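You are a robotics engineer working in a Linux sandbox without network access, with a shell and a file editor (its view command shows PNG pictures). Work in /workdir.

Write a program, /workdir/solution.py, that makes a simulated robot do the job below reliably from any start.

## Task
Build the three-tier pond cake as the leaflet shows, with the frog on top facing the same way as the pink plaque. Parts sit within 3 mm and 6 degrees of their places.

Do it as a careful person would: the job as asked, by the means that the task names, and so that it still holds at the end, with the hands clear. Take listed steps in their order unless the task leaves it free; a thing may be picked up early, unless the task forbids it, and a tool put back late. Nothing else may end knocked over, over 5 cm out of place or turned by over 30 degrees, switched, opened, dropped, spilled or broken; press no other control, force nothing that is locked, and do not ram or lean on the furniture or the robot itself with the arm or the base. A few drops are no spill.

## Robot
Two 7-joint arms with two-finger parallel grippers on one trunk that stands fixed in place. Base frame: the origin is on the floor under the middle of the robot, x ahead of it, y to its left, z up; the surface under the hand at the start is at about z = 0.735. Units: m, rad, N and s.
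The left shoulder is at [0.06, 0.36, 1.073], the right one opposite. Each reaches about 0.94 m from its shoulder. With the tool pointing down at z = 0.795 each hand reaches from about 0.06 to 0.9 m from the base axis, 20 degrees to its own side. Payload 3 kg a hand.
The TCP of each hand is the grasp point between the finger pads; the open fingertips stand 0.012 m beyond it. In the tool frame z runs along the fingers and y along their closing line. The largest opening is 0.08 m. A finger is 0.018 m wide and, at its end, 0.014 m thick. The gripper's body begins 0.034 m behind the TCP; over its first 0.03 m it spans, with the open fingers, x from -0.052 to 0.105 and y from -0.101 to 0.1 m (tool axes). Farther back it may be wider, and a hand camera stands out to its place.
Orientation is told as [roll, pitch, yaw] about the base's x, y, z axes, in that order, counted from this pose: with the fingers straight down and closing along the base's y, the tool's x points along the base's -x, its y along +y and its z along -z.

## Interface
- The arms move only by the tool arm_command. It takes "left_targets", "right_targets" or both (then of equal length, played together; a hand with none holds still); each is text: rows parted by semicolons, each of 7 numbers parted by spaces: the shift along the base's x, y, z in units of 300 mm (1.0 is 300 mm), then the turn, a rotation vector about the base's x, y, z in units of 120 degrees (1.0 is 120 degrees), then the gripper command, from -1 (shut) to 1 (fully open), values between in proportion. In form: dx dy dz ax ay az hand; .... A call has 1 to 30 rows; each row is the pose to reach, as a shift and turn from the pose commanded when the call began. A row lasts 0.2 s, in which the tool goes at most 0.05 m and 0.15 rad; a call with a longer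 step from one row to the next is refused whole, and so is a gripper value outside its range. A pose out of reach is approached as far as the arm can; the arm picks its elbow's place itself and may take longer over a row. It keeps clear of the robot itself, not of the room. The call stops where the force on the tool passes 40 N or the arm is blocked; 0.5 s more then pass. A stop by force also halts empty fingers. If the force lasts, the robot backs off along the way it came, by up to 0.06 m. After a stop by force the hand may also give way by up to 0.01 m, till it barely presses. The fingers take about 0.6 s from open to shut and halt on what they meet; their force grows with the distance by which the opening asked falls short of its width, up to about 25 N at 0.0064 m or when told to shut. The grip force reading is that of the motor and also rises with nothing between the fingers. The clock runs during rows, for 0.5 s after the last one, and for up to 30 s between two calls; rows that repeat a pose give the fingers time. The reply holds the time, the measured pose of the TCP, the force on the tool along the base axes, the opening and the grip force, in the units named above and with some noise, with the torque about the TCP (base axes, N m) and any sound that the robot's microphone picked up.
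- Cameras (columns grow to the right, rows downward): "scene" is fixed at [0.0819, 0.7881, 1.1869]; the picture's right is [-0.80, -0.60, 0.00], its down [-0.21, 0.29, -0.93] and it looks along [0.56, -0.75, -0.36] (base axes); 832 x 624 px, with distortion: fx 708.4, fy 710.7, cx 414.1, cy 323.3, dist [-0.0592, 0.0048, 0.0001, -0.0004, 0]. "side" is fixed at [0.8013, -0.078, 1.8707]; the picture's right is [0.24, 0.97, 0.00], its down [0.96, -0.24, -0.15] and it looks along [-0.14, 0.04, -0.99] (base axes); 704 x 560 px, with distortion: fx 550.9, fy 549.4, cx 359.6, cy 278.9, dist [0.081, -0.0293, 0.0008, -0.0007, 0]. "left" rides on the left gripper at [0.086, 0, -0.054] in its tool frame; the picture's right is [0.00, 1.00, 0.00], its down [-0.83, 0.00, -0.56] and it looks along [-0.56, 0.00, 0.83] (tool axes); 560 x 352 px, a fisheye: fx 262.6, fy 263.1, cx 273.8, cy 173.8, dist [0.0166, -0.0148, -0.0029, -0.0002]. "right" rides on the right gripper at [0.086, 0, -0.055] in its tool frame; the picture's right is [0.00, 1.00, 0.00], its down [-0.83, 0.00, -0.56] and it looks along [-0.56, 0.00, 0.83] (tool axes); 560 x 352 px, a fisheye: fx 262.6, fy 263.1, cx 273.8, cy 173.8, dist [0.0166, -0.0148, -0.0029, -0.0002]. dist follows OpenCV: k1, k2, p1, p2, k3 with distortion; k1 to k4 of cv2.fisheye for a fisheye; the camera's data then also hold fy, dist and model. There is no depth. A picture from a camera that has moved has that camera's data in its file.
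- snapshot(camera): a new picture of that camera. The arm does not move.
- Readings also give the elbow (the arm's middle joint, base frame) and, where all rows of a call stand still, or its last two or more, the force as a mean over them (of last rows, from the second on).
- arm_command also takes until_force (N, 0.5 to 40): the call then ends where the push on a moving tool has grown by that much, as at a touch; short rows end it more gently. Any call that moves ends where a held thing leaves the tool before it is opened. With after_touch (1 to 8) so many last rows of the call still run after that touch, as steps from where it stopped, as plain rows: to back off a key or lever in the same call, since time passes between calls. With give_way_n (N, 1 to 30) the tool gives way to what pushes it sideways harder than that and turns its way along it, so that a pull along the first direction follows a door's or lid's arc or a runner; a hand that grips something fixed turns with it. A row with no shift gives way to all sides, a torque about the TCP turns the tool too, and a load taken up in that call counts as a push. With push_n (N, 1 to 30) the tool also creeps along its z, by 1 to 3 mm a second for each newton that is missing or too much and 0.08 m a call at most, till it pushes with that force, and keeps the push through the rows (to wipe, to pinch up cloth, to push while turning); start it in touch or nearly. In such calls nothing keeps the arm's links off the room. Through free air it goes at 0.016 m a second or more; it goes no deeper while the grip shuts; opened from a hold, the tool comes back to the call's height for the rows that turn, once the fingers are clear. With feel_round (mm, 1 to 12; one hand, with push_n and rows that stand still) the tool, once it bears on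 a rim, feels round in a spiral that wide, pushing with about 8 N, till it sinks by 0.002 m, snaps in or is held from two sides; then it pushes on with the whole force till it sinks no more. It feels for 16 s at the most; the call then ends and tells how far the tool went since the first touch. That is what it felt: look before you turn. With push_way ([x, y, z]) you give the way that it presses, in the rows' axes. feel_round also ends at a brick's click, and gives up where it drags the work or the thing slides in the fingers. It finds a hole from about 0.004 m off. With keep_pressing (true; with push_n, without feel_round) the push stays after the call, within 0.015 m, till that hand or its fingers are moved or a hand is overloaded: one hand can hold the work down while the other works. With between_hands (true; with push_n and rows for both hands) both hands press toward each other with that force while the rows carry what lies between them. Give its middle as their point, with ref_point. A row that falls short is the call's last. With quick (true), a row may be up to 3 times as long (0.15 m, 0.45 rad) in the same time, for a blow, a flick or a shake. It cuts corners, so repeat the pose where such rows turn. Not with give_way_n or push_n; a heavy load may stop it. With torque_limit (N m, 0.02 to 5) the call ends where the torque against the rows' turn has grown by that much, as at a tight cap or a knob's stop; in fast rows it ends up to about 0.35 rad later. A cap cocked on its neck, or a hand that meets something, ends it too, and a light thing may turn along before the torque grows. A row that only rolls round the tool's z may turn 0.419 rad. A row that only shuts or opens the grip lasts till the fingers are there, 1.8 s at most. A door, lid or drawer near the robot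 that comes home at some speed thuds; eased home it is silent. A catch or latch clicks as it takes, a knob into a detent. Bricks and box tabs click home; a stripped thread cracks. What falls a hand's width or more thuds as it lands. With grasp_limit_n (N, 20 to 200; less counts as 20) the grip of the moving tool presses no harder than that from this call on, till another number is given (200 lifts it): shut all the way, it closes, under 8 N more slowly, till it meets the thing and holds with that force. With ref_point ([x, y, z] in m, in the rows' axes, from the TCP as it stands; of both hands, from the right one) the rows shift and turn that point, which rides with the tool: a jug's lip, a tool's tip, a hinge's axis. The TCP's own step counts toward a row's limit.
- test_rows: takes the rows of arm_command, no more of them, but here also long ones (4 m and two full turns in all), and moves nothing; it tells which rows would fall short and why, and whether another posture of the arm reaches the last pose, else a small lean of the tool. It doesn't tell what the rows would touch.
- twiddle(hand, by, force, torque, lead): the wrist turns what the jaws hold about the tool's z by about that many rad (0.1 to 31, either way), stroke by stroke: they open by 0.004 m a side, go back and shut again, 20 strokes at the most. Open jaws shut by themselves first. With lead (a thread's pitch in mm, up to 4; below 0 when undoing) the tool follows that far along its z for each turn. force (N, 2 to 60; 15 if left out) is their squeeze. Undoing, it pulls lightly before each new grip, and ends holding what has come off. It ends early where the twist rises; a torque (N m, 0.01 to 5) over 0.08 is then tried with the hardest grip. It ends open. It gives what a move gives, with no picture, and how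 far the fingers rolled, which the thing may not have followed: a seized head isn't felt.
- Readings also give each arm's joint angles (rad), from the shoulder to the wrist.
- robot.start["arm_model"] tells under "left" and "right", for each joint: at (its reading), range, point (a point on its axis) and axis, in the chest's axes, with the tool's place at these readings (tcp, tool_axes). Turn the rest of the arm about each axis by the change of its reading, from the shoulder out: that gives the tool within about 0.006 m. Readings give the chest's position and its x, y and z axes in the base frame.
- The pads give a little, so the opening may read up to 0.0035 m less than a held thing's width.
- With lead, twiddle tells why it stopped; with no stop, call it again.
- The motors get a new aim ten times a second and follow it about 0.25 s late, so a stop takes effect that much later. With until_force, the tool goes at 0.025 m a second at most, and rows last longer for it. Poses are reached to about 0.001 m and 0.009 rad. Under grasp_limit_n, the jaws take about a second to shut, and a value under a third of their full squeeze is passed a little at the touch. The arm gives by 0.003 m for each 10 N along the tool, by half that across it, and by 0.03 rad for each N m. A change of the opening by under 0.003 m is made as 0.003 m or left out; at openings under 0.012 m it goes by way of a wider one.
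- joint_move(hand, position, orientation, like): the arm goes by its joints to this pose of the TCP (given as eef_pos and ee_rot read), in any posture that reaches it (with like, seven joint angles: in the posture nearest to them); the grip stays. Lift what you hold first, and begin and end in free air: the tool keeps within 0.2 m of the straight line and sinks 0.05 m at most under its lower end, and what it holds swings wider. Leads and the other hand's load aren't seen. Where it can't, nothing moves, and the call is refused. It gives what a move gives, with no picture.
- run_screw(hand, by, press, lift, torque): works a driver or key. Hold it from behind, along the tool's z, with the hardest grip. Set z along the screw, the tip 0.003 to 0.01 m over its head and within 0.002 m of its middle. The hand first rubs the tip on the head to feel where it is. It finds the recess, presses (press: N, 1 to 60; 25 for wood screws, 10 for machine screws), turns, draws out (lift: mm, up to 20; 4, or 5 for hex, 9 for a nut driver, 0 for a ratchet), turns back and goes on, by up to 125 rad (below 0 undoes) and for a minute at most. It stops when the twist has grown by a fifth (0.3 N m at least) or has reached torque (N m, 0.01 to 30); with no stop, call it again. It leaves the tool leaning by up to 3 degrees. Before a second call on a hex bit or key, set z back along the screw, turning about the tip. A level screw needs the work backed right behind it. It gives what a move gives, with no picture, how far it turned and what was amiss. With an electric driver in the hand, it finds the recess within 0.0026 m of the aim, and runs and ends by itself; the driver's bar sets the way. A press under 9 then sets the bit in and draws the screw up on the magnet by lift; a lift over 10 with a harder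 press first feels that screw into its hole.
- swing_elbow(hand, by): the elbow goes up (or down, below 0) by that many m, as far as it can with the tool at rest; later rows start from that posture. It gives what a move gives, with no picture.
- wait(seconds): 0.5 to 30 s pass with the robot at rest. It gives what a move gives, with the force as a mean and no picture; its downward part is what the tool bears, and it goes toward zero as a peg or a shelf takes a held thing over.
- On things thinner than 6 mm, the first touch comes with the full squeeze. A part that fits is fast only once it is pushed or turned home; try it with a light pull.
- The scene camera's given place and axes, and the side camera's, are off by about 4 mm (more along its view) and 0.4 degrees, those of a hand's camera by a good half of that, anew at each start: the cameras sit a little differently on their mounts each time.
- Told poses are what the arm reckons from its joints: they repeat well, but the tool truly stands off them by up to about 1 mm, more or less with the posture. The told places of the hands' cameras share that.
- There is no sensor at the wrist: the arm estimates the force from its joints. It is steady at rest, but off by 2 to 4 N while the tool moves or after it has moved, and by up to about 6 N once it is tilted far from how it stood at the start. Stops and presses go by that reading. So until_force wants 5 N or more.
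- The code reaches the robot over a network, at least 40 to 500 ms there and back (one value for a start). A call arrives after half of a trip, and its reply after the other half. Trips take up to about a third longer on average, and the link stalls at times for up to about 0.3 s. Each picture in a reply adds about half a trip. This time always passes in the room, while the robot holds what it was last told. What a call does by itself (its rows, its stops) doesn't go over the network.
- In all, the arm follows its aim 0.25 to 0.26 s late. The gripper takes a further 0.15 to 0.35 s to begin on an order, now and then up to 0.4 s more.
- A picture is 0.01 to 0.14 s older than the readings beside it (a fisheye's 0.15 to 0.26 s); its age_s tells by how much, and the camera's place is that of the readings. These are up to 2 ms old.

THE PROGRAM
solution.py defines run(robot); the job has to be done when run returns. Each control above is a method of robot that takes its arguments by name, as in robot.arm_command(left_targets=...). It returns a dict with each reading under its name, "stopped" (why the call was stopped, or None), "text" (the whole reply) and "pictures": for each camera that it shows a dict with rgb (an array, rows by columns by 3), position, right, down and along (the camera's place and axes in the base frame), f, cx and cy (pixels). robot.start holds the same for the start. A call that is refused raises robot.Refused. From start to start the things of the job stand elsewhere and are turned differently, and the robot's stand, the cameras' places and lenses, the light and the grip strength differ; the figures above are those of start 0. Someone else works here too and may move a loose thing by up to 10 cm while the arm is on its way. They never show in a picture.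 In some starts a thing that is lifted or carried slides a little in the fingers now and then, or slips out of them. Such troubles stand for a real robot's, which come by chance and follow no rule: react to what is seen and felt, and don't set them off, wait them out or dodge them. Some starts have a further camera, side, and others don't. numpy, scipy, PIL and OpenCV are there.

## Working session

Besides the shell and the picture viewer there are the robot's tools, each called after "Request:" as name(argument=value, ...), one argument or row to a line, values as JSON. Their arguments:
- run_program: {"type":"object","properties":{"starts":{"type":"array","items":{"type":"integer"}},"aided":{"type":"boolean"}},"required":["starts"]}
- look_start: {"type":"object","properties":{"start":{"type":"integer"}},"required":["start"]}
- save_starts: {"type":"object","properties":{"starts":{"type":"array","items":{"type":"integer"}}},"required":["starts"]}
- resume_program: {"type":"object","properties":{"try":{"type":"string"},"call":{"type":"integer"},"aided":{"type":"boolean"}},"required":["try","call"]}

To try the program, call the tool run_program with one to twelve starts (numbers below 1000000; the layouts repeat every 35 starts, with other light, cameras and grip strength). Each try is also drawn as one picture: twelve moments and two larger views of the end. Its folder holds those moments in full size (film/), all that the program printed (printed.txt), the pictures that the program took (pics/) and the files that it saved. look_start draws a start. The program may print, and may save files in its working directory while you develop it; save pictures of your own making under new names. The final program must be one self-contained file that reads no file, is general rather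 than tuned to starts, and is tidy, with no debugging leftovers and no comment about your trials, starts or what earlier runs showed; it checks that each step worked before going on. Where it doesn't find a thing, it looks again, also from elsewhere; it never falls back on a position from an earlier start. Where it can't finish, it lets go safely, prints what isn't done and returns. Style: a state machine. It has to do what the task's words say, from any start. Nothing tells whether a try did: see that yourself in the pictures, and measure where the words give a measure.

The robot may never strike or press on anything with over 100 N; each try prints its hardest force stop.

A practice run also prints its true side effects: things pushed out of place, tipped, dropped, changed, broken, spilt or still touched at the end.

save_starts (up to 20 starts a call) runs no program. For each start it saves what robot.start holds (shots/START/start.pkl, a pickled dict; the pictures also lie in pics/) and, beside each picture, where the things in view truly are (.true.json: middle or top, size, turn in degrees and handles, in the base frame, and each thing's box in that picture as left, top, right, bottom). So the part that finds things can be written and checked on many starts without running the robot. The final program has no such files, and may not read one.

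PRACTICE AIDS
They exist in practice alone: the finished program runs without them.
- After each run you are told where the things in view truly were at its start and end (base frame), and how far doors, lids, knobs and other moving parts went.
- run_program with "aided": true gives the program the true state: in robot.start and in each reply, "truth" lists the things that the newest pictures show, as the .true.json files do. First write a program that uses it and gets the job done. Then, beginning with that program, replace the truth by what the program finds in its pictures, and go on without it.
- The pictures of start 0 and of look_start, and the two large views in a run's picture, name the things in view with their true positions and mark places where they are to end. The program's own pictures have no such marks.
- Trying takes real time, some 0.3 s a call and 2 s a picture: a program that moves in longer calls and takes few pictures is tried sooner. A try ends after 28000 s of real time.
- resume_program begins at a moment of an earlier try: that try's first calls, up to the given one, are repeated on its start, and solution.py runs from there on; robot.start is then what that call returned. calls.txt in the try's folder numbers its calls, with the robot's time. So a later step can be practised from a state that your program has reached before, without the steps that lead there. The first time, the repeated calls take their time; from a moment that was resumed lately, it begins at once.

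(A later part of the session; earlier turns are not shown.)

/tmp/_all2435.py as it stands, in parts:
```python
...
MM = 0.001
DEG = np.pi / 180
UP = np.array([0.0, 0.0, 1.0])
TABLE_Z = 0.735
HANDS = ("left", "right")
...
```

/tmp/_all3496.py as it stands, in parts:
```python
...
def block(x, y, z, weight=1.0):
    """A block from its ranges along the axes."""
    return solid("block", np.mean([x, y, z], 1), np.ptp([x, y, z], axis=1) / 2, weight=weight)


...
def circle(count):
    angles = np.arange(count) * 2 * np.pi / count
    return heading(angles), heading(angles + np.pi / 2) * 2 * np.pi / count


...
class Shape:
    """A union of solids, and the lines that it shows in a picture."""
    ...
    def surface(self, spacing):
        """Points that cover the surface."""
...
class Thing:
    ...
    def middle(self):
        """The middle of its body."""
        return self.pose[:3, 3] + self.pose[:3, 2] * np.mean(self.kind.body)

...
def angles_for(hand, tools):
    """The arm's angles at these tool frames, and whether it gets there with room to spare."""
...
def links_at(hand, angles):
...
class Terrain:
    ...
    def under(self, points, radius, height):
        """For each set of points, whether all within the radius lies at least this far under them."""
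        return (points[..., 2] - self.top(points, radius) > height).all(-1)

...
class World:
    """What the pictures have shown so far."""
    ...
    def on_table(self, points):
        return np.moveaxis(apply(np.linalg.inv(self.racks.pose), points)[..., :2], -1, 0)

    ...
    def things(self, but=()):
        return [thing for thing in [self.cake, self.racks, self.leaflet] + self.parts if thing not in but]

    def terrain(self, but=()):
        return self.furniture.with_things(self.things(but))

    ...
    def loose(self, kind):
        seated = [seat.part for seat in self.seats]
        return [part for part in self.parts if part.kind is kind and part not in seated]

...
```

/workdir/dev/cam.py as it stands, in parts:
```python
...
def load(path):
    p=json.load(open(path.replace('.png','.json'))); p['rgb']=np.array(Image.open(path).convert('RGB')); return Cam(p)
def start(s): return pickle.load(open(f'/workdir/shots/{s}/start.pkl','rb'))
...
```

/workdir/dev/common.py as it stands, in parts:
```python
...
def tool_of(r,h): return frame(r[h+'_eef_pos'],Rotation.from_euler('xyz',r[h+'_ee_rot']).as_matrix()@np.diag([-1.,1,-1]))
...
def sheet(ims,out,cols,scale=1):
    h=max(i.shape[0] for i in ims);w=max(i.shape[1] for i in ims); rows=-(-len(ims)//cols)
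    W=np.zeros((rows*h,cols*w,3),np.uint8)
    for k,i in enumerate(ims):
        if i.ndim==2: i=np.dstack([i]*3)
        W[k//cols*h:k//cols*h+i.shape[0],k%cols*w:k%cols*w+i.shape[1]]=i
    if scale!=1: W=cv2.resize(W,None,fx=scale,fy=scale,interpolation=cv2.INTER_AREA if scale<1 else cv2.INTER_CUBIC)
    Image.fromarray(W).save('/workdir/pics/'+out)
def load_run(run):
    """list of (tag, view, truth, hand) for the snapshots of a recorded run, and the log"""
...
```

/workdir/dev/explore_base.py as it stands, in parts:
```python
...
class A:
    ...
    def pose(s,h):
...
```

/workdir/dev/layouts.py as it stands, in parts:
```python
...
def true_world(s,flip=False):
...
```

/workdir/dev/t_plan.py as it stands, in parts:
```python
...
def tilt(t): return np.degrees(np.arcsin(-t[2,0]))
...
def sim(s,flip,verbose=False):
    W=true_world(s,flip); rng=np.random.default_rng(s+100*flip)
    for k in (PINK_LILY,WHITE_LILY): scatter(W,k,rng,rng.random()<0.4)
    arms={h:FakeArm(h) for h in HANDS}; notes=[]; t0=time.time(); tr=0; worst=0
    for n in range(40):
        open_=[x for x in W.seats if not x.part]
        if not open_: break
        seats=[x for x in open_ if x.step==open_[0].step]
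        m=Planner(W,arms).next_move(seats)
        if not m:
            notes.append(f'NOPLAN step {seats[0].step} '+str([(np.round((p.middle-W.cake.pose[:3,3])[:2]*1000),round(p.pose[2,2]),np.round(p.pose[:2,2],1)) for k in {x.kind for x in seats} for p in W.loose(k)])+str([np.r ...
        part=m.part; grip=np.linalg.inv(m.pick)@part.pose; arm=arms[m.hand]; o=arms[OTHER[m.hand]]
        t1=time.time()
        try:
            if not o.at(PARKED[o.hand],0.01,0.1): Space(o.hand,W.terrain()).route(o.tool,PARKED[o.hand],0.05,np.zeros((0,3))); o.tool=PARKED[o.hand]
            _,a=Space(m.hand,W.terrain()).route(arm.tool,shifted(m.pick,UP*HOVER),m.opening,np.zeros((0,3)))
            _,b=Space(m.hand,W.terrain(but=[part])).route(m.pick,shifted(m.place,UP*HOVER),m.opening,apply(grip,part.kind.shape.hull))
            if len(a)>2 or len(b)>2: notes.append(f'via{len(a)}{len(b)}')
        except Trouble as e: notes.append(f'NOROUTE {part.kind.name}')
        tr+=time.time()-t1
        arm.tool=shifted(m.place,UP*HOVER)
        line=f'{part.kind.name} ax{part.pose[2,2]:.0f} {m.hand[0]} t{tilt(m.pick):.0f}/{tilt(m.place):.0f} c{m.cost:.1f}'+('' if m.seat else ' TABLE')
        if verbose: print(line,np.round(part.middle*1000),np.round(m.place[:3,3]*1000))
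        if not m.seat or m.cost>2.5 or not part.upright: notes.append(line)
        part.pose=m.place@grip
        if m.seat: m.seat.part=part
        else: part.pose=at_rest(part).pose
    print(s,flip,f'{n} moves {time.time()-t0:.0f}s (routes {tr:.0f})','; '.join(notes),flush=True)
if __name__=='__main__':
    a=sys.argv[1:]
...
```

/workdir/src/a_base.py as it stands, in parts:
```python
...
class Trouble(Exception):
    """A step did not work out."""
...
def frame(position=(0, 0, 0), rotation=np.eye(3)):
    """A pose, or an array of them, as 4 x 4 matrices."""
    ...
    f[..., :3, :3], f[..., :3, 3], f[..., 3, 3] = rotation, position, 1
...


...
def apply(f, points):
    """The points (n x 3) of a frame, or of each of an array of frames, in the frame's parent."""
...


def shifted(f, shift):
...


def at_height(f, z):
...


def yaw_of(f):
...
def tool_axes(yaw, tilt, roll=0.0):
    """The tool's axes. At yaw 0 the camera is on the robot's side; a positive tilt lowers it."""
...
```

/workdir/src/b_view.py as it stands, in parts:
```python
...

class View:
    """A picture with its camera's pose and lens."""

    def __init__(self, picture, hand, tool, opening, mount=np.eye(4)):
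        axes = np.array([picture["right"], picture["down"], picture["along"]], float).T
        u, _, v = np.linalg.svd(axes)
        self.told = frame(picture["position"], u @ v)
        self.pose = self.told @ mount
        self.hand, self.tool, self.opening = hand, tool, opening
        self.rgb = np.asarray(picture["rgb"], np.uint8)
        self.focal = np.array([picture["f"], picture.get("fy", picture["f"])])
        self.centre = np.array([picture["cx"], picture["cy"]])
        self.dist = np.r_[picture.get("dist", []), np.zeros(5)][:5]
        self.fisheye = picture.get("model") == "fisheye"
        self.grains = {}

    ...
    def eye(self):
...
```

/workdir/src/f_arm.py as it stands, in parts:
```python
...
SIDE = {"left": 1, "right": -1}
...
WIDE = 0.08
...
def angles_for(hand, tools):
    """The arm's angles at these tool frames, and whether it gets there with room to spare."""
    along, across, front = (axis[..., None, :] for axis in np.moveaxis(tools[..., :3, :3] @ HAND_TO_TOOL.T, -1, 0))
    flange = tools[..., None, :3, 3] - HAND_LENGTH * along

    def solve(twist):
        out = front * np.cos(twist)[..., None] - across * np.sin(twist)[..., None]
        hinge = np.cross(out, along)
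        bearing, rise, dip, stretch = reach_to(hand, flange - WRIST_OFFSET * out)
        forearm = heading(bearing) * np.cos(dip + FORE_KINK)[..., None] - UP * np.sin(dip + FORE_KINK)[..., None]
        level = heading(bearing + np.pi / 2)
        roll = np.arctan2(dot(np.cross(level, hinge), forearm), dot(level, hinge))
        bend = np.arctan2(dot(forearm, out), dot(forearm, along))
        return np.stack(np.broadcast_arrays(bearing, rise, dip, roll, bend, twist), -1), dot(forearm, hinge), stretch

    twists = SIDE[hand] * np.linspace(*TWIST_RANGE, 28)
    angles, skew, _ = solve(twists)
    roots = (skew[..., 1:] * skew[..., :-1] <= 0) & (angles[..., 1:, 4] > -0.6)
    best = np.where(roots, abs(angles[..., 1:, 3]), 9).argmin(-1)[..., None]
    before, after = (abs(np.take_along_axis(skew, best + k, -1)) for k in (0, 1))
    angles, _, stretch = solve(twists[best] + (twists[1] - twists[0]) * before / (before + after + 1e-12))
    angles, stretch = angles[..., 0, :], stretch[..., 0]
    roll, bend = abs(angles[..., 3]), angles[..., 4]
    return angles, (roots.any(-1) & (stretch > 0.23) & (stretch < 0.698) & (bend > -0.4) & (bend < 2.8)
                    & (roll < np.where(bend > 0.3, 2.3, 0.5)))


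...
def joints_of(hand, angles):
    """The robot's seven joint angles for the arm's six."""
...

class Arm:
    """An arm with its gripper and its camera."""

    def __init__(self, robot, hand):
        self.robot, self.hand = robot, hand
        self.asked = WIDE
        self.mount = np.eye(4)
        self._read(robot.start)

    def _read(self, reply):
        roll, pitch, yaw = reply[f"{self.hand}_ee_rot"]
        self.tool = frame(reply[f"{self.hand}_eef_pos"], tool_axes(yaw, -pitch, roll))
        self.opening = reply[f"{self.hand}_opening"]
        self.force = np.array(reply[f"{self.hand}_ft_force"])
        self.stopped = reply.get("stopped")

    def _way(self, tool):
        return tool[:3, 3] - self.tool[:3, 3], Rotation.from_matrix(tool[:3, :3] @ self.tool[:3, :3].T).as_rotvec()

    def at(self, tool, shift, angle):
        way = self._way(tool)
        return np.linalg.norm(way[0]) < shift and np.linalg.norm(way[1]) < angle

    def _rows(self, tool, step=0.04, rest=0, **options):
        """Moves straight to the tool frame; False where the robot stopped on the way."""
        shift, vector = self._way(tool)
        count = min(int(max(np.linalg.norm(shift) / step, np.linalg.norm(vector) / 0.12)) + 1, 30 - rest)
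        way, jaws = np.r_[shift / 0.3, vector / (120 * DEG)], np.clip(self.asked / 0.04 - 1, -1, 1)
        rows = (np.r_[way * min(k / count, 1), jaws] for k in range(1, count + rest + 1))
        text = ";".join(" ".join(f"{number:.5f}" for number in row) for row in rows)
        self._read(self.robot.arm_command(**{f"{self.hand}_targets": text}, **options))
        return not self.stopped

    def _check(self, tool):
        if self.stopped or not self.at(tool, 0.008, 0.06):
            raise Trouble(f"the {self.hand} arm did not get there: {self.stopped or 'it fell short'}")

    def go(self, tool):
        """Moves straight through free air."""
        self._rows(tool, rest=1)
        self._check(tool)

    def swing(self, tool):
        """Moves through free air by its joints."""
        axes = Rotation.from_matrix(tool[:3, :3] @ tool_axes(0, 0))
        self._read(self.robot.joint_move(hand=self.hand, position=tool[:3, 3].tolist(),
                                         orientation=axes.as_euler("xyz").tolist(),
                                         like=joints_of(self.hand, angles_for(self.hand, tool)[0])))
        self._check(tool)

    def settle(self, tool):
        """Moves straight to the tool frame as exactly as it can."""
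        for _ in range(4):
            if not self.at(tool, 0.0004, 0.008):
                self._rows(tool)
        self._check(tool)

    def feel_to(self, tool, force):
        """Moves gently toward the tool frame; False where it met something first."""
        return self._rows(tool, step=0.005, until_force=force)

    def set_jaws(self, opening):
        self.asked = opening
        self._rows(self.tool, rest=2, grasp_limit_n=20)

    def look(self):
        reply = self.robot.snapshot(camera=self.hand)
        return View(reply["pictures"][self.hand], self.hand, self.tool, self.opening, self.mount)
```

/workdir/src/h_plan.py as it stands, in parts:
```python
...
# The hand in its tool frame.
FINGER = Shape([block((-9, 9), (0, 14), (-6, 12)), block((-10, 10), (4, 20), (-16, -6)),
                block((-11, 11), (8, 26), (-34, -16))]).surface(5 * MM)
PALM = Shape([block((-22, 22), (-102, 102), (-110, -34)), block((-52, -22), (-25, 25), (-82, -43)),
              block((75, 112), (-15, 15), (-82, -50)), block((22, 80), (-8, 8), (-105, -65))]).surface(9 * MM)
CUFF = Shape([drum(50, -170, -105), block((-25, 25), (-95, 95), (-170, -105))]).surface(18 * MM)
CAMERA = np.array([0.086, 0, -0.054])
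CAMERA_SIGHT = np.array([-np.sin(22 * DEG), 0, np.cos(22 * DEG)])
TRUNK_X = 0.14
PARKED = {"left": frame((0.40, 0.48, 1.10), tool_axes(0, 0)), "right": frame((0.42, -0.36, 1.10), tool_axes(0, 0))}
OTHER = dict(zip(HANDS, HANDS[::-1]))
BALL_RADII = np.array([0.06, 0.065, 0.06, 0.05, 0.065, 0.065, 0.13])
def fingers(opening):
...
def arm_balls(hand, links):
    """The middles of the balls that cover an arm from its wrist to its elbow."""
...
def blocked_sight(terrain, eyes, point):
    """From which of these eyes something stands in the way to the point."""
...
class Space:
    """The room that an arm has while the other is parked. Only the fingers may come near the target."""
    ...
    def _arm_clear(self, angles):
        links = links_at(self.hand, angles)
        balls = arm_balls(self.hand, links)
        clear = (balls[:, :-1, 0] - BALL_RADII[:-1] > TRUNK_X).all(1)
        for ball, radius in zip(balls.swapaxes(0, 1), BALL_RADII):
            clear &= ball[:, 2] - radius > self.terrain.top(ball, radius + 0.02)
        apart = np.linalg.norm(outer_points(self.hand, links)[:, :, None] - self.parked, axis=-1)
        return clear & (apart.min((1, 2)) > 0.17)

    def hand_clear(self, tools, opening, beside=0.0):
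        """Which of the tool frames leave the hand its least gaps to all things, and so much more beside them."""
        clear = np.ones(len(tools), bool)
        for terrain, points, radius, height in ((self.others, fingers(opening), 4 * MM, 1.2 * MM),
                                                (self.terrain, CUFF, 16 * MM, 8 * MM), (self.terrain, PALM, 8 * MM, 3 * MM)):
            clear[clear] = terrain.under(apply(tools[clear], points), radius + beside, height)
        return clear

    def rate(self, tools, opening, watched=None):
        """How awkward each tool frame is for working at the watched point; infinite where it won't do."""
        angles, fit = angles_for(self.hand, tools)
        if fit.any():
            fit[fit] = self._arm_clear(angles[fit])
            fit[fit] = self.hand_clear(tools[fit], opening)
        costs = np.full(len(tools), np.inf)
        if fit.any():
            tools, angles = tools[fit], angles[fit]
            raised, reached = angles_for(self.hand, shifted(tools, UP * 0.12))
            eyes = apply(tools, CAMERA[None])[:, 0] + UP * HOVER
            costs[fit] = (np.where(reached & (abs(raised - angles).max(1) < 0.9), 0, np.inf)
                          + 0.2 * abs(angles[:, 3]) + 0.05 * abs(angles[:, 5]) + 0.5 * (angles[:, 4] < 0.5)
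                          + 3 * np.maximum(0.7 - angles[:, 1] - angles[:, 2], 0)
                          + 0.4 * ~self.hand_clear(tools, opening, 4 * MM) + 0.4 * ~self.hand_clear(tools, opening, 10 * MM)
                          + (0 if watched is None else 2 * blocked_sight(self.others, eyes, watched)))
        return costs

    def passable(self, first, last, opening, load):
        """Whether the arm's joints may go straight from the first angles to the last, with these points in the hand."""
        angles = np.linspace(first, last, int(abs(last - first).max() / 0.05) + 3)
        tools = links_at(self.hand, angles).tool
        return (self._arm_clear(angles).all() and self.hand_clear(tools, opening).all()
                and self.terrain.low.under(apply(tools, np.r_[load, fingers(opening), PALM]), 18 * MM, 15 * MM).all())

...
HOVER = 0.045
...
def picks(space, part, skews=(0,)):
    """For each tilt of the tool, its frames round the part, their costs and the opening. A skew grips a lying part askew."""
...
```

```bash
cd /workdir; python - <<'E'
p='/workdir/src/h_plan.py'; s=open(p).read()
s=s.replace("clear = (balls[:, :-1, 0] - BALL_RADII[:-1] > TRUNK_X).all(1)","clear = (balls[:, :3, 0] > TRUNK_X).all(1)").replace("TRUNK_X = 0.14","TRUNK_X = 0.2")
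open(p,'w').write(s)
E
cd dev; export OPENBLAS_NUM_THREADS=1; (python t_plan.py 0 $(seq 0 2 34) > /tmp/a.txt & python t_plan.py 0 $(seq 1 2 34) > /tmp/b.txt; wait); sort -n /tmp/a.txt /tmp/b.txt | cut -c1-600
```

```text
0 0 20 moves 9s (routes 2) 
1 0 16 moves 8s (routes 2) NOROUTE yellow lily; NOROUTE pink lily; NOROUTE white lily; NOPLAN step 6 [(array([ -81., -443.]), 0, array([-0.9,  0.5]))][array([42.,  0.])]
2 0 11 moves 7s (routes 1) NOROUTE pillar; NOROUTE pink lily; NOROUTE pink lily; NOPLAN step 4 [(array([  37., -454.]), 0, array([-1. ,  0.3]))][array([88.,  0.])]
3 0 21 moves 11s (routes 3) pink lily ax0 r t-0/-0 c2.3 TABLE; pink lily ax0 r t-44/46 c1.4; NOROUTE white lily
4 0 20 moves 9s (routes 2) NOROUTE white lily; NOROUTE frog
5 0 20 moves 10s (routes 3) pillar ax0 l t-50/40 c1.4; NOROUTE pink lily; NOROUTE yellow lily; NOROUTE white lily; NOROUTE lily pad; NOROUTE frog
6 0 18 moves 12s (routes 2) white lily ax0 r t-36/-36 c3.3 TABLE; white lily ax0 r t-36/-36 c3.8 TABLE; white lily ax0 r t-50/40 c1.6; white lily ax0 r t-36/54 c1.1; NOPLAN step 6 [(array([ 129., -160.]), 0, array([-1. , -0.1]))][array([ -0., -42.])]
7 0 4 moves 2s (routes 0) small tier ax1 l t-0/-0 c0.1 TABLE; NOPLAN step 2 [(array([212., 410.]), 1, array([ 0., -0.]))][array([-30., -30.])]
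8 0 24 moves 20s (routes 3) frog ax1 r t-24/-24 c1.0 TABLE; pink lily ax0 r t-44/-44 c2.7 TABLE; pink lily ax0 l t-12/-12 c2.4 TABLE; pink lily ax0 l t22/-68 c1.8; NOROUTE white lily; white lily ax0 l t-0/-0 c0.3 TABLE; white lily ax0 l t-24/66 c1.0; white lily ax0 r t-24/66 c1.2; NOROUTE white lily
9 0 20 moves 9s (routes 3) via55
10 0 20 moves 9s (routes 3) NOROUTE pink lily; NOROUTE yellow lily; NOROUTE white lily
11 0 21 moves 12s (routes 3) pink lily ax0 r t-0/-0 c0.7 TABLE; pink lily ax0 l t-24/66 c1.1; NOROUTE pink lily; white lily ax0 r t-24/66 c1.8
12 0 20 moves 8s (routes 2) NOROUTE pink lily; pink lily ax0 l t22/-68 c2.0; NOROUTE yellow lily; NOROUTE white lily; NOROUTE frog
13 0 16 moves 8s (routes 2) white lily ax0 r t-24/66 c1.6; NOPLAN step 6 [(array([ 103., -297.]), 1, array([ 0., -0.]))][array([-42.,   0.])]
14 0 19 moves 13s (routes 2) yellow lily ax0 r t-24/-24 c2.7 TABLE; NOROUTE yellow lily; yellow lily ax0 l t22/-68 c1.2; NOROUTE pink lily; NOROUTE yellow lily; white lily ax0 r t12/12 c3.0 TABLE; white lily ax0 r t-36/-36 c3.0 TABLE; white lily ax0 l t-24/66 c1.9; white lily ax0 l t22/-68 c1.1; NOPLAN step 6 [(array([ -58., -155.]), 1, array([ 0., -0.]))][array([-42.,   0.])]
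15 0 39 moves 31s (routes 5) NOROUTE pink lily; NOROUTE white lily; white lily ax1 l t-0/-0 c0.5 TABLE; white lily ax1 r t-12/-12 c0.4 TABLE; white lily ax1 r t-12/-12 c0.9 TABLE; NOROUTE white lily; white lily ax1 l t-0/-0 c0.1 TABLE; NOROUTE white lily; white lily ax1 l t-0/-0 c0.1 TABLE; NOROUTE white lily; white lily ax1 l t-0/-0 c0.1 TABLE; NOROUTE white lily; white lily ax1 l t-0/-0 c0.1 TABLE; NOROUTE white lily; white lily ax1 l t-0/-0 c0.1 TABLE; NOROUTE white lily; white lily ax1 l t-0/-0 c0.1 TABLE; NOROUTE white lily; white lily ax1 l t-0/-0 c0.1 TABLE; NOROUTE white lily; white li
16 0 15 moves 8s (routes 2) NOROUTE yellow lily; NOROUTE pink lily; NOPLAN step 6 [(array([ 209., -299.]), 0, array([0.9, 0.4])), (array([ -13., -489.]), 0, array([ 0.5, -0.9]))][array([-42.,   0.]), array([ -0., -42.])]
17 0 16 moves 7s (routes 2) NOROUTE yellow lily; NOPLAN step 6 [(array([  -8., -503.]), 0, array([-0.9, -0.5]))][array([ 0., 42.])]
18 0 22 moves 12s (routes 2) pillar ax0 r t-24/-24 c2.4 TABLE; pillar ax0 r t-36/54 c1.1; NOROUTE pillar; NOROUTE pink lily; pink lily ax0 l t12/12 c2.0 TABLE; pink lily ax0 l t22/-68 c1.1; NOROUTE pink lily; NOROUTE yellow lily; NOROUTE white lily; NOROUTE white lily
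19 0 20 moves 8s (routes 2) NOROUTE pink lily; NOROUTE yellow lily; NOROUTE white lily; NOROUTE white lily; NOROUTE lily pad; NOROUTE frog
20 0 21 moves 9s (routes 2) pink lily ax0 r t-0/-0 c1.6 TABLE; pink lily ax0 r t-36/54 c1.1; NOROUTE white lily
21 0 21 moves 9s (routes 2) NOROUTE pink lily; white lily ax0 l t-12/-12 c1.3 TABLE; white lily ax0 l t-24/66 c0.8; NOROUTE white lily; NOROUTE white lily
22 0 16 moves 7s (routes 2) pink lily ax0 r t-36/54 c1.3; NOROUTE yellow lily; NOROUTE white lily; NOROUTE white lily; NOPLAN step 6 [(array([  53., -149.]), 0, array([ 0.7, -0.8]))][array([ -0., -42.])]
23 0 21 moves 8s (routes 2) via25; NOROUTE pink lily; white lily ax0 r t-36/-36 c2.6 TABLE; NOROUTE white lily; white lily ax0 l t-24/66 c1.3
24 0 12 moves 8s (routes 1) NOROUTE pink lily; via23; pink lily ax0 r t-44/-44 c3.7 TABLE; NOPLAN step 4 [(array([ 124., -483.]), 0, array([ 0.5, -0.9]))][array([88.,  0.])]
25 0 22 moves 10s (routes 2) NOROUTE pink lily; pink lily ax0 l t-36/-36 c3.1 TABLE; pink lily ax0 l t-24/66 c0.8; NOROUTE pink lily; NOROUTE pink lily; white lily ax0 l t-24/-24 c4.4 TABLE; white lily ax0 l t22/-68 c1.1
26 0 39 moves 31s (routes 4) pillar ax0 l t-24/66 c2.2; via25; NOROUTE white lily; white lily ax-1 r t-36/-36 c1.9 TABLE; white lily ax-1 r t-24/-24 c1.0 TABLE; white lily ax-1 r t-24/-24 c1.0 TABLE; white lily ax-1 r t-24/-24 c1.0 TABLE; white lily ax-1 r t-24/-24 c1.0 TABLE; white lily ax-1 r t-24/-24 c1.0 TABLE; white lily ax-1 r t-24/-24 c1.0 TABLE; white lily ax-1 r t-24/-24 c1.0 TABLE; white lily ax-1 r t-24/-24 c1.0 TABLE; white lily ax-1 r t-24/-24 c1.0 TABLE; white lily ax-1 r t-24/-24 c1.0 TABLE; white lily ax-1 r t-24/-24 c1.0 TABLE; white lily ax-1 r t-24/-24 c1.0 TABLE; white lily
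27 0 11 moves 5s (routes 1) pillar ax0 r t-0/-0 c2.2 TABLE; pillar ax0 r t-36/54 c1.1; NOPLAN step 4 [(array([  47., -478.]), 1, array([ 0., -0.])), (array([  13., -478.]), -1, array([ 0., -0.]))][array([88.,  0.]), array([-15.,  87.])]
28 0 21 moves 9s (routes 2) NOROUTE yellow lily; NOROUTE white lily; white lily ax0 l t-0/-0 c1.3 TABLE; white lily ax0 l t-24/66 c0.9; NOROUTE white lily; NOROUTE white lily; via25
29 0 20 moves 11s (routes 2) white lily ax1 r t-36/-36 c2.1 TABLE; pink lily ax0 r t-24/-24 c4.2 TABLE; pink lily ax0 r t-36/54 c1.2; white lily ax0 r t-36/-36 c5.9 TABLE; white lily ax0 r t-36/54 c1.1; NOROUTE white lily; frog ax1 l t-24/-24 c1.2 TABLE; NOPLAN step 6 [(array([ -64., -141.]), 0, array([-0.7,  0.7]))][array([ -0., -42.])]
30 0 3 moves 1s (routes 0) pillar ax1 l t-44/-44 c2.5; NOPLAN step 2 [(array([195.,  -3.]), 1, array([ 0., -0.]))][array([-30.,  30.])]
31 0 20 moves 7s (routes 2) NOROUTE yellow lily; NOROUTE pink lily
32 0 21 moves 11s (routes 2) pink lily ax0 r t-44/-44 c3.5 TABLE; pink lily ax0 l t-24/66 c1.4; via55; NOROUTE white lily
33 0 4 moves 3s (routes 0) small tier ax1 l t-0/-0 c0.6 TABLE; pillar ax0 l t-0/-0 c2.1 TABLE; pillar ax0 l t-36/54 c1.5; NOPLAN step 2 [(array([245., 186.]), 1, array([0., 0.])), (array([240., 354.]), 1, array([ 0., -0.]))][array([30., 30.]), array([-30., -30.])]
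34 0 21 moves 9s (routes 2) pink lily ax0 r t-24/-24 c5.0 TABLE; pink lily ax0 l t-24/66 c1.5; NOROUTE pink lily; NOROUTE yellow lily; NOROUTE white lily; NOROUTE white lily
```

```bash
cd /workdir/dev; cat >> t_plan.py <<'E'
def why(W,part,hands=HANDS):
    for h in hands:
        sp=Space(h,W.terrain(but=[part]),part); out=[]
        def rate(tools,opening,watched=None):
            a,f=angles_for(h,tools); arm=sp._arm_clear(a)
            fi=sp.others.under(apply(tools,fingers(opening)),0.004,0.0012); cu=sp.terrain.under(apply(tools,CUFF),0.016,0.008); pa=sp.terrain.under(apply(tools,PALM),0.008,0.003)
            r,f2=angles_for(h,shifted(tools,UP*0.12)); f2&=abs(r-a).max(1)<0.9
            ch=np.select([~f,~fi,~pa,~cu,~arm,~f2],list('-FPCAU'),'o')
            out.append(f'{tilt(tools[0]):4.0f} '+''.join(ch)); return np.full(len(tools),np.inf)
        sp.rate=rate; list(picks(sp,part,np.array([0,25,-25,90])*DEG))
        if part.lying: out=[out[k][:5]+' '.join(o[5:] for o in out[k:k+8]) for k in range(0,len(out),8)]
        if any(set(o[5:])-set('- ') for o in out): print(h); print('\n'.join(out))
def picture(W,part):
    ter=W.terrain(); h=ter.spread[0]; im=cv2.applyColorMap(np.clip((h-TABLE_Z)*1800,0,255).astype(np.uint8),cv2.COLORMAP_JET)[...,::-1].copy()
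    c=((part.middle[:2]-MAP_CORNER)/CELL).astype(int); cv2.circle(im,(int(c[1]),int(c[0])),16,(255,255,255),1)
    return im[50:500,50:700][::-1,::-1]
E
sed -i "s/^if __name__=='__main__':/def main():/" t_plan.py; cat >> t_plan.py <<'E'
if __name__=='__main__': main()
E
python - <<'E'
s=open('/workdir/dev/t_plan.py').read()
s=s.replace("for x in seats])); break","for x in seats])); pickle.dump(([(t.kind.name,t.pose) for t in W.things()],[(x.part and W.parts.index(x.part)) for x in W.seats]),open(f'/tmp/stuck{s}.pkl','wb')); break")
s=s.replace("def why(","""def stuck(s):
    T,S=pickle.load(open(f'/tmp/stuck{s}.pkl','rb')); K={k.name:k for k in PARTS+(CAKE,RACKS,LEAFLET)}
    T=[Thing(K[n],p) for n,p in T]; W=World(*T[:3]); W.parts=T[3:]
    for x,i in zip(W.seats,S): x.part=None if i is None else W.parts[i]
    o=[x for x in W.seats if not x.part]; seats=[x for x in o if x.step==o[0].step]
    return W,seats,[p for k in {x.kind for x in seats} for p in W.loose(k)]
def why(""")
open('/workdir/dev/t_plan.py','w').write(s)
E
export OPENBLAS_NUM_THREADS=1; (python t_plan.py 0 1 2 6 7 13 14 16 > /tmp/a.txt & python t_plan.py 0 17 22 24 27 29 30 33 > /tmp/b.txt; wait)
cat > t_why.py <<'E'
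from t_plan import *
ims=[]
for s in map(int,sys.argv[1:]):
    W,seats,parts=stuck(s)
    for p in parts:
        print('==',s,p.kind.name,np.round(p.middle*1000),'rel racks',np.round(W.on_table(p.middle[None])[:,0]*1000),'axis',p.pose[:3,2].round(1)); why(W,p)
    im=picture(W,parts[0]).copy(); cv2.putText(im,str(s),(5,25),0,0.9,(255,255,255),2); ims.append(im)
sheet(ims,'o.png',3,0.8)
E
python t_why.py 1 2 6 7 13 14 30 33 22
```

```text
== 1 white lily [ 503. -429.  746.] rel racks [ -81. -163.] axis [-0.9  0.5  0. ]
right
  -0 A A F F A A - A
 -12 - C F F - A - A
  12 C - F F P - - -
 -24 - P - F - C P o
  22 P - F - P - - P
  29 P - F - P - - P
 -36 - P - F o P P P
  36 P - F - P - - P
 -44 - P - F F P P P
 -50 - P - F F P P P
== 2 pink lily [ 606. -429.  749.] rel racks [  23. -164.] axis [-1.   0.3  0. ]
right
  -0 F F F F F F A P
 -12 F P - F - C A A
  12 P F F - C - - P
 -24 F P - F - P C o
  22 P F F - P - - P
  29 P - F - P - - P
 -36 - P - F - P C P
  36 P - F - P - - P
 -44 - P - F F P P P
 -50 - P - F F P P P
== 6 white lily [ 791. -202.  746.] rel racks [107. 117.] axis [-1.  -0.1  0. ]
right
  -0 P P P P F F F F
 -12 P - - - F - F F
  12 - P - P - F F F
 -24 F - - - F - F F
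  22 - P - P - F - F
  29 - - - - - F - F
 -36 - - - - F - F -
  36 - - - - - F - F
 -44 F - - - F - F -
 -50 - - - - F - F -
== 7 pillar [945. 319. 773.] rel racks [206. 695.] axis [ 0. -0.  1.]
== 13 white lily [ 837. -340.  761.] rel racks [ 99. -29.] axis [ 0. -0.  1.]
right
  -0 FFFFFFFFFFFFFFFF---FFFFF
 -12 --------FFFFFFF---FF----
  12 FFFFFFFF------------FFFF
 -24 ---------FFFFFF--FFF----
  22 FFFFFFFF-------------FFF
  29 F-P-FFFF-------------FFF
 -36 ---------FFF----FFFF----
  36 ----FFFF-------------FFF
 -44 ---------FFFF-U-FFFF----
 -50 ---------FFFF---FFFF----
== 14 white lily [ 577. -135.  761.] rel racks [-57. 128.] axis [ 0. -0.  1.]
left
  -0 FFFFFF----FFFFFFFFFFFFFF
 -12 FFFFFFF---FFFFFFFFFFFFFF
  12 FFFFF-----FFFFFFFFFFFFFF
 -24 --FFFFFFF--F-FFFFFFF----
  22 -FFFF---------FFFFFFF-FF
  29 -FFF-----------FFFFFF---
 -36 ----FFFFF----FFFFFF-----
  36 -F--------------FFFFF---
 -44 ----FFFFF----FFFFF------
 -50 ----FFFFF---FFFFFF------
right
  -0 FFFFFFFFFFFFFFFFF---FFFF
 -12 FFFFFFFFFFFF--FF---FFFFF
  12 --FFF--FFFFFFFFFF-----FF
 -24 FFFFFFFFFFFF---F---FFFFF
  22 ---F---FFFFFFFFFFF------
  29 ---F--FFFFFFFFFFFF------
 -36 FFFFFFFFFFFFF-----FFFFFF
  36 ------FFFFFFFFFFFF------
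 -44 FFFFFFFFFFFFFF---FFFFFFF
 -50 FFFFFFFFFFFFFF----FPPFFF
== 30 pillar [880.  17. 773.] rel racks [196. 284.] axis [ 0. -0.  1.]
== 33 pillar [930. 206. 773.] rel racks [246. 469.] axis [0. 0. 1.]
== 33 pillar [925. 374. 773.] rel racks [241. 637.] axis [ 0. -0.  1.]
left
  -0 ------------------------
 -12 ------------------------
  12 ------------------------
 -24 ------------------------
  22 ------------------------
  29 ------------------------
 -36 ---------------------A--
  36 --------AP--------------
 -44 ------------------------
 -50 ------------------------
== 22 white lily [ 688. -179.  746.] rel racks [ 52. 138.] axis [ 0.7 -0.8  0. ]
left
  -0 - - - - - - - -
 -12 - - - - - - - -
  12 - - - - - - - -
 -24 - F - F - - - -
  22 F - F - - - - -
  29 F - F - F - - -
 -36 - - - - - F - -
  36 F - - - F - - -
 -44 - - - - - F - -
 -50 - - - - - F - -
right
  -0 F F F F F F F -
 -12 F F F F F F F -
  12 F F F F F F F F
 -24 F F F - F F F -
  22 F F - F - F - F
  29 - F F F - F - F
 -36 F F F F F F - -
  36 - F - F - F - -
 -44 F F - F F F - -
 -50 F F - F F F - -
```

View /workdir/pics/o.png

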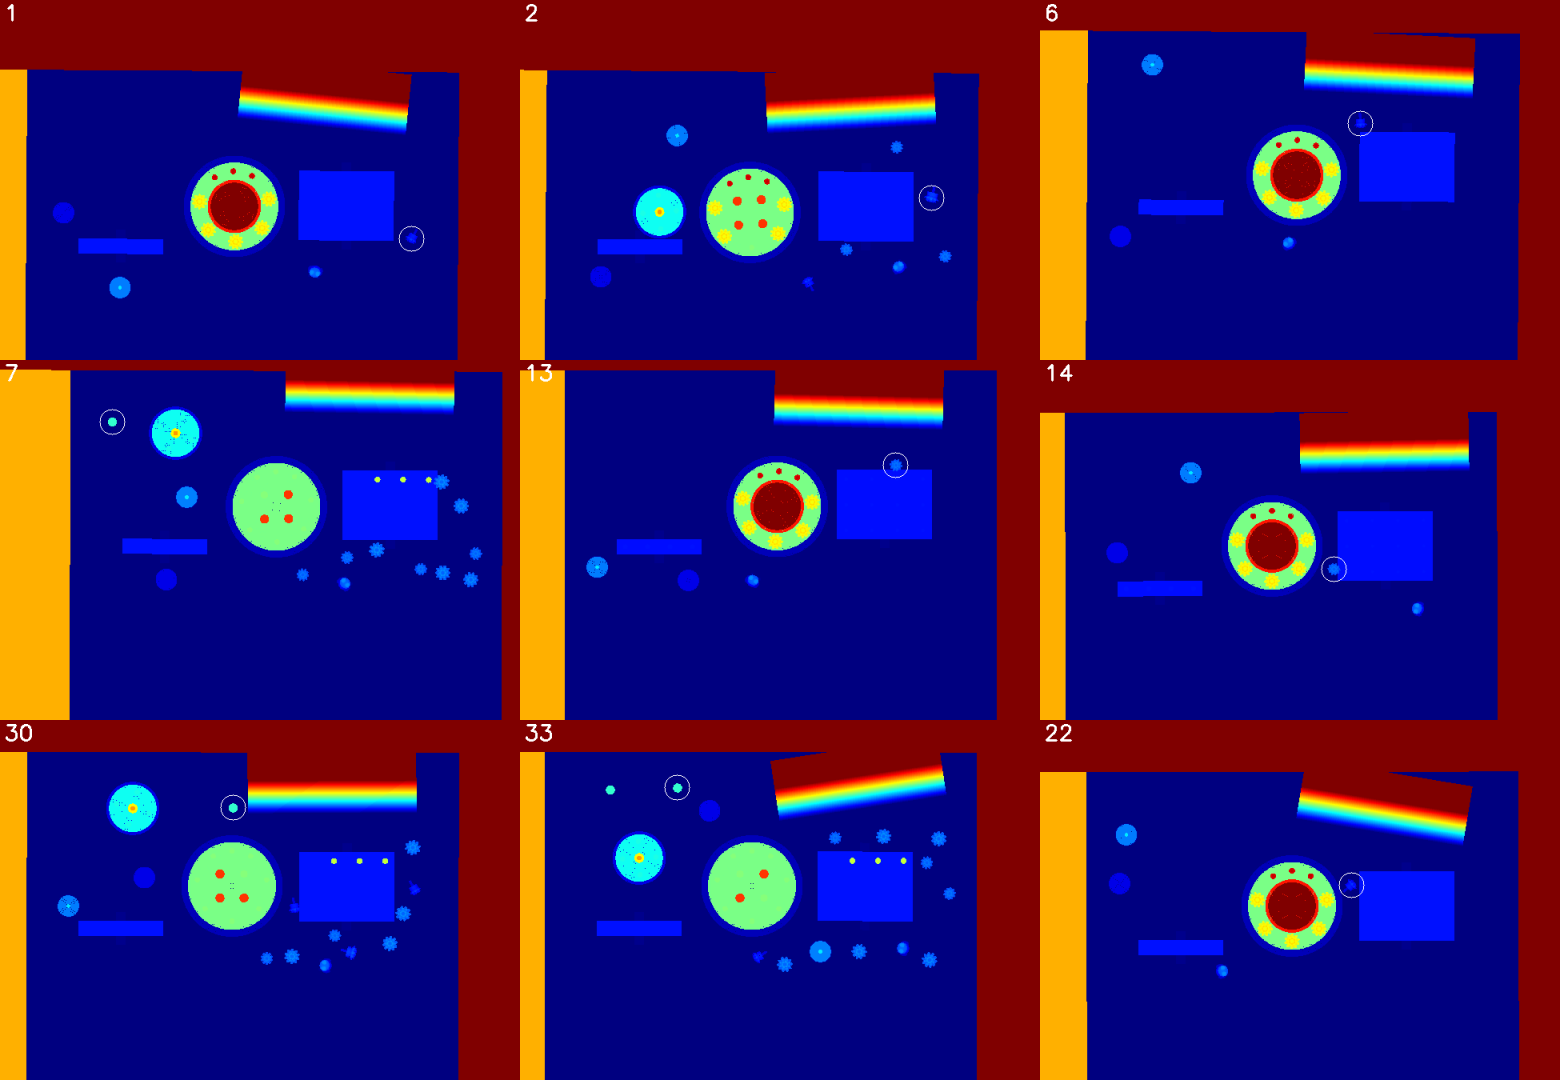

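```bash
cd /workdir/dev; cat > t_r.py <<'E'
from t_plan import *
import t_plan
orig=Space.route
def route(self,start,goal,opening,load):
    try: return orig(self,start,goal,opening,load)
    except Trouble:
        print('FAIL',self.hand,np.round(start[:3,3]*1000),round(tilt(start)),round(yaw_of(start)/DEG+180),np.round(goal[:3,3]*1000),round(tilt(goal)),round(yaw_of(goal)/DEG+180))
        for z in (0.9,1.0,1.1):
            E=np.array([at_height(e,max(z,e[2,3])) for e in (start,goal)]); ang,ok=angles_for(self.hand,E); A=np.linspace(*ang,12); L=links_at(self.hand,A); T=L.tool
            B=arm_balls(self.hand,L); f=lambda x:''.join('.X'[int(not v)] for v in x)
            print('  ',z,ok,'balls',[f(b[:,2]-r>self.terrain.top(b,r+0.02)) for b,r in zip(B.swapaxes(0,1),BALL_RADII)],'arm',f(self._arm_clear(A)),'hand',f(self.hand_clear(T,opening)),'low',f(self.terrain.low.under(apply(T,np.r_[fingers(opening),PALM]),0.018,0.015)))
        raise
Space.route=route
for s in (4,10): sim(s,0); print(true_world(s).racks.pose[:3,3].round(3)*1000)
E
python t_r.py
```

```text
FAIL left [539.  -1. 961.] 0 344 [ 415. -266.  812.] 0 294
   0.9 [ True  True] balls ['............', '............', '............', '............', '............', '............', '............'] arm ......XXXXXX hand ............ low .X..........
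   1.0 [ True  True] balls ['............', '............', '............', '............', '............', '............', '............'] arm .....XXXXXXX hand ............ low ............
   1.1 [ True  True] balls ['............', '............', '............', '............', '............', '............', '............'] arm ....XXXXXXXX hand ............ low ............
FAIL left [ 581.   -2. 1029.] -12 329 [ 413. -188.  810.] 0 258
   0.9 [ True  True] balls ['............', '............', '............', '............', '............', '............', '............'] arm ........XXXX hand ............ low ..XX........
   1.0 [ True  True] balls ['............', '............', '............', '............', '............', '............', '............'] arm ........XXXX hand ............ low ............
   1.1 [ True  True] balls ['............', '............', '............', '............', '............', '............', '............'] arm .......XXXXX hand ............ low ............
4 0 20 moves 8s (routes 2) NOROUTE white lily; NOROUTE frog
[ 582. -265.  735.]
FAIL left [ 486. -228.  767.] 0 270 [547. -80. 868.] 0 330
   0.9 [ True  True] balls ['............', '............', '............', '............', '............', '............', '............'] arm XXXXX....... hand ............ low ............
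   1.0 [ True  True] balls ['............', '............', '............', '............', '............', '............', '............'] arm XXXXXXX..... hand ............ low ............
   1.1 [ True  True] balls ['............', '............', '............', '............', '............', '............', '............'] arm XXXXXXXXXX.. hand ............ low ............
FAIL left [ 447. -176.  768.] 0 345 [578. -13. 868.] 0 330
   0.9 [ True  True] balls ['............', '............', '............', '............', '............', '............', '............'] arm XXX......... hand ............ low ............
   1.0 [ True  True] balls ['............', '............', '............', '............', '............', '............', '............'] arm XXXXX....... hand ............ low ............
   1.1 [ True  True] balls ['............', '............', '............', '............', '............', '............', '............'] arm XXXXXXX..... hand ............ low ............
FAIL left [635. -80. 967.] 0 330 [ 474. -331.  812.] 12 302
   0.9 [ True  True] balls ['............', '............', '............', '............', '............', '............', '............'] arm .......XXXXX hand ............ low XXX.........
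   1.0 [ True  True] balls ['............', '............', '............', '............', '............', '............', '............'] arm .....XXXXXXX hand ............ low ............
   1.1 [ True False] balls ['............', '............', '............', '............', '............', '............', '............'] arm ....XXXXXXXX hand ............ low ............
10 0 20 moves 8s (routes 2) NOROUTE pink lily; NOROUTE yellow lily; NOROUTE white lily
[ 642. -366.  735.]
```

```bash
cd /workdir; python - <<'E'
import sys; sys.path.insert(0,'dev')
from cam import *
E=np.array([np.r_[start(s)['left_elbow'],start(s)['right_elbow'],start(s)['right_eef_pos'],start(s)['left_eef_pos']] for s in range(35)])
print(E.min(0),E.max(0),sep='\n')
E
python - <<'E'
p='/workdir/src/h_plan.py'; s=open(p).read()
old=s[s.index('    def rate(self'):s.index('    def passable')]
new='''    def rate(self, tools, opening, watched=None):
        """How awkward each tool frame is for working at the watched point; infinite where it won't do."""
        angles, fit = angles_for(self.hand, tools)
        if fit.any():
            fit[fit] = self._arm_clear(angles[fit])
            fit[fit] = self.hand_clear(tools[fit], opening)
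        costs = np.full(len(tools), np.inf)
        if fit.any():
            tools, angles = tools[fit], angles[fit]
            raised, reached = angles_for(self.hand, shifted(tools, UP * 0.12))
            reached &= (abs(raised - angles).max(1) < 0.9) & self._arm_clear(raised)
            _, rise, dip, roll, bend, twist = angles.T
            posture = (0.2 * abs(roll) + 0.05 * abs(twist) + 0.5 * (bend < 0.5) + 3 * np.maximum(0.7 - rise - dip, 0)
                       + 4 * np.maximum(-SIDE[self.hand] * tools[:, 1, 3] - 0.1, 0))
            cramped = sum(cost * ~self.hand_clear(tools, opening, beside * MM) for beside, cost in ((2, 1.5), (6, 0.4), (12, 0.4)))
            eyes = apply(tools, CAMERA[None])[:, 0] + UP * HOVER
            blind = 0 if watched is None else 2 * blocked_sight(self.others, eyes, watched)
            costs[fit] = np.where(reached, posture + cramped + blind, np.inf)
        return costs

'''
s=s.replace(old,new)
s=s.replace("fingers(opening), 4 * MM, 1.2 * MM)","fingers(opening), 2 * MM, 1.2 * MM)").replace("(self.terrain, CUFF, 16 * MM, 8 * MM), (self.terrain, PALM, 8 * MM, 3 * MM)","(self.terrain, CUFF, 14 * MM, 8 * MM), (self.terrain, PALM, 6 * MM, 3 * MM)")
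s=s.replace('''FINGER = Shape([block((-9, 9), (0, 14), (-6, 12)), block((-10, 10), (4, 20), (-16, -6)),
                block((-11, 11), (8, 26), (-34, -16))]).surface(5 * MM)''','''FINGER = Shape([block((-9, 9), (0, 14), (-6, 12)), block((-10, 10), (4, 20), (-16, -6)),
                block((-11, 11), (8, 26), (-34, -16))]).surface(5 * MM)''')
s=s.replace("(0.42, -0.36, 1.10)","(0.40, -0.36, 1.12)").replace("(0.40, 0.48, 1.10)","(0.38, 0.50, 1.12)")
open(p,'w').write(s)
p='/workdir/src/f_arm.py'; s=open(p).read()
s=s.replace("(stretch < 0.698)","(stretch < 0.714)")
old=s[s.index('class Arm:'):]
new='''class Arm:
    """An arm with its gripper and its camera."""

    def __init__(self, robot, hand):
        self.robot, self.hand = robot, hand
        self.asked = WIDE
        self.mount = np.eye(4)
        self._read(robot.start)
        self.tool_from_camera = np.linalg.inv(told_pose(robot.start["pictures"][hand])) @ self.tool

    def _read(self, reply):
        roll, pitch, yaw = reply[f"{self.hand}_ee_rot"]
        self.tool = frame(reply[f"{self.hand}_eef_pos"], tool_axes(yaw, -pitch, roll))
        self.opening = reply[f"{self.hand}_opening"]
        self.stopped = reply.get("stopped")

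    def _way(self, tool):
        return tool[:3, 3] - self.tool[:3, 3], Rotation.from_matrix(tool[:3, :3] @ self.tool[:3, :3].T).as_rotvec()

    def at(self, tool, shift, angle):
        way = self._way(tool)
        return np.linalg.norm(way[0]) < shift and np.linalg.norm(way[1]) < angle

    def _rows(self, tool, step=0.04, rest=1, **options):
        """Moves straight to the tool frame; False where the robot stopped on the way."""
        shift, vector = self._way(tool)
        count = min(int(max(np.linalg.norm(shift) / step, np.linalg.norm(vector) / 0.12)) + 1, 30 - rest)
        way, jaws = np.r_[shift / 0.3, vector / (120 * DEG)], np.clip(self.asked / 0.04 - 1, -1, 1)
        rows = (np.r_[way * min(k / count, 1), jaws] for k in range(1, count + rest + 1))
        text = ";".join(" ".join(f"{number:.5f}" for number in row) for row in rows)
        self._read(self.robot.arm_command(**{f"{self.hand}_targets": text}, **options))
        return not self.stopped

    def _check(self, tool):
        if self.stopped or not self.at(tool, 0.008, 0.06):
            raise Trouble(f"the {self.hand} arm did not get there: {self.stopped or 'it fell short'}")

    def go(self, tool, step=0.04):
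        """Moves straight through free air."""
        if not self.at(tool, 0.001, 0.01):
            self._rows(tool, step)
            self._check(tool)

    def swing(self, first, last):
        """Moves its joints evenly from the first angles to the last, in pieces that the robot accepts."""
        tools = links_at(self.hand, np.linspace(first, last, 15)).tool
        path = tools[:, :3, 3]
        if min(path[0, 2], path[-1, 2]) - path[:, 2].min() > 0.03 or abs(path - np.linspace(path[0], path[-1], 15)).max() > 0.12:
            self.swing(first, (first + last) / 2)
            self.swing((first + last) / 2, last)
        elif not self.at(tools[-1], 0.002, 0.02):
            self.jump(last)

    def jump(self, angles):
        """Moves through free air by its joints."""
        tool = links_at(self.hand, angles).tool
        orientation = Rotation.from_matrix(tool[:3, :3] @ tool_axes(0, 0)).as_euler("xyz")
        self._read(self.robot.joint_move(hand=self.hand, position=tool[:3, 3].tolist(), orientation=orientation.tolist(),
                                         like=joints_of(self.hand, angles)))
        self._check(tool)

    def settle(self, tool):
        """Moves straight to the tool frame as exactly as it can."""
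        for _ in range(3):
            if not self.at(tool, 0.4 * MM, 0.008) and not self._rows(tool, 0.02):
                break
        self._check(tool)

    def feel_to(self, tool, force, step):
        """Moves gently toward the tool frame; False where it met something first."""
        return self._rows(tool, step, rest=0, until_force=force)

    def set_jaws(self, opening):
        self.asked = opening
        self._rows(self.tool, rest=2, grasp_limit_n=20)

    def look(self):
        picture = self.robot.snapshot(camera=self.hand)["pictures"][self.hand]
        self.tool = told_pose(picture) @ self.tool_from_camera
        return View(picture, self.hand, self.tool, self.opening, self.mount)
'''
s=s.replace(old,new)
open(p,'w').write(s)
p='/workdir/src/b_view.py'; s=open(p).read()
s=s.replace('''class View:
''','''def told_pose(picture):
    u, _, v = np.linalg.svd(np.array([picture["right"], picture["down"], picture["along"]], float).T)
    return frame(picture["position"], u @ v)


class View:
''').replace('''        axes = np.array([picture["right"], picture["down"], picture["along"]], float).T
        u, _, v = np.linalg.svd(axes)
        self.told = frame(picture["position"], u @ v)
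''','''        self.told = told_pose(picture)
''')
open(p,'w').write(s)
E
python - <<'E'
import sys; sys.path.insert(0,'/workdir/dev')
from common import *
for s in (0,1,2,3):
    st=load_start(s)
    for h in HANDS:
        p=st['pictures'][h]; X=np.linalg.inv(tool_of(st,h))@told_pose(p); print(s,h,(X[:3,3]*1000).round(2),(Rotation.from_matrix(X[:3,:3]).as_rotvec()/DEG).round(3),p['position'],p['along'])
V,L=load_run('011_start2')
for v in V[:12]:
    X=np.linalg.inv(v.tool)@v.told; print(v.hand,(X[:3,3]*1000).round(2),(Rotation.from_matrix(X[:3,:3]).as_rotvec()/DEG).round(3))
E
```

```text
[-0.0143  0.2289  1.3291 -0.0981 -0.366   1.3581  0.3634 -0.5299  1.0084
  0.4062 -0.0932  1.0026]
[ 0.2329  0.353   1.3991  0.137  -0.328   1.4     0.5861 -0.211   1.108
  0.6659  0.1938  1.1064]
0 left [ 86.4    0.23 -53.8 ] [-26.806 -26.857  86.989] [0.4554 0.1662 1.1561] [ 0.563  -0.0013 -0.8265]
0 right [ 86.4  -1.1 -54.6] [-26.786 -26.848  87.081] [ 0.352  -0.3213  1.1532] [ 5.626e-01 -7.000e-04 -8.267e-01]
1 left [ 85.3  -0.3 -54.3] [-26.701 -26.792  87.097] [0.476  0.1584 1.0743] [ 0.5613 -0.001  -0.8276]
1 right [ 85.    0.4 -54.6] [-26.71  -26.796  87.095] [ 0.4146 -0.3662  1.0742] [ 0.5614 -0.0009 -0.8275]
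2 left [ 84.69   0.37 -53.87] [-26.787 -26.86   87.214] [0.546  0.129  1.1518] [ 5.642e-01 -4.000e-04 -8.256e-01]
2 right [ 85.4    1.33 -54.43] [-26.893 -26.865  87.176] [ 0.454  -0.3652  1.1081] [ 5.620e-01  3.000e-04 -8.272e-01]
3 left [ 85.2  -0.9 -53.8] [-26.823 -26.737  87.102] [0.4493 0.1454 1.1321] [ 5.619e-01  8.000e-04 -8.272e-01]
3 right [ 84.7   0.4 -54.7] [-26.824 -26.737  87.114] [ 0.4224 -0.3122  1.1627] [ 5.619e-01  7.000e-04 -8.272e-01]
left [ 84.5   0.6 -53.9] [-26.86  -26.755  87.215]
right [ 85.49   1.38 -54.5 ] [-26.815 -26.836  87.214]
left [ 8.441e+01 -1.000e-02 -5.403e+01] [-27.005 -26.754  87.246]
left [ 84.76   0.71 -54.04] [-26.914 -26.906  87.173]
left [ 8.481e+01  1.000e-02 -5.373e+01] [-26.83  -26.917  87.152]
left [ 84.41   0.41 -53.93] [-26.803 -26.912  87.151]
left [ 84.99  -0.47 -53.72] [-26.759 -26.952  87.204]
left [ 84.76   0.59 -53.93] [-26.829 -26.767  87.151]
left [ 86.78   0.54 -54.24] [-26.727 -26.695  87.068]
left [ 85.06   0.73 -53.96] [-26.929 -26.851  87.146]
left [ 84.26   0.8  -54.4 ] [-26.881 -26.87   87.134]
left [ 8.469e+01  8.000e-02 -5.430e+01] [-26.895 -26.808  87.151]
```

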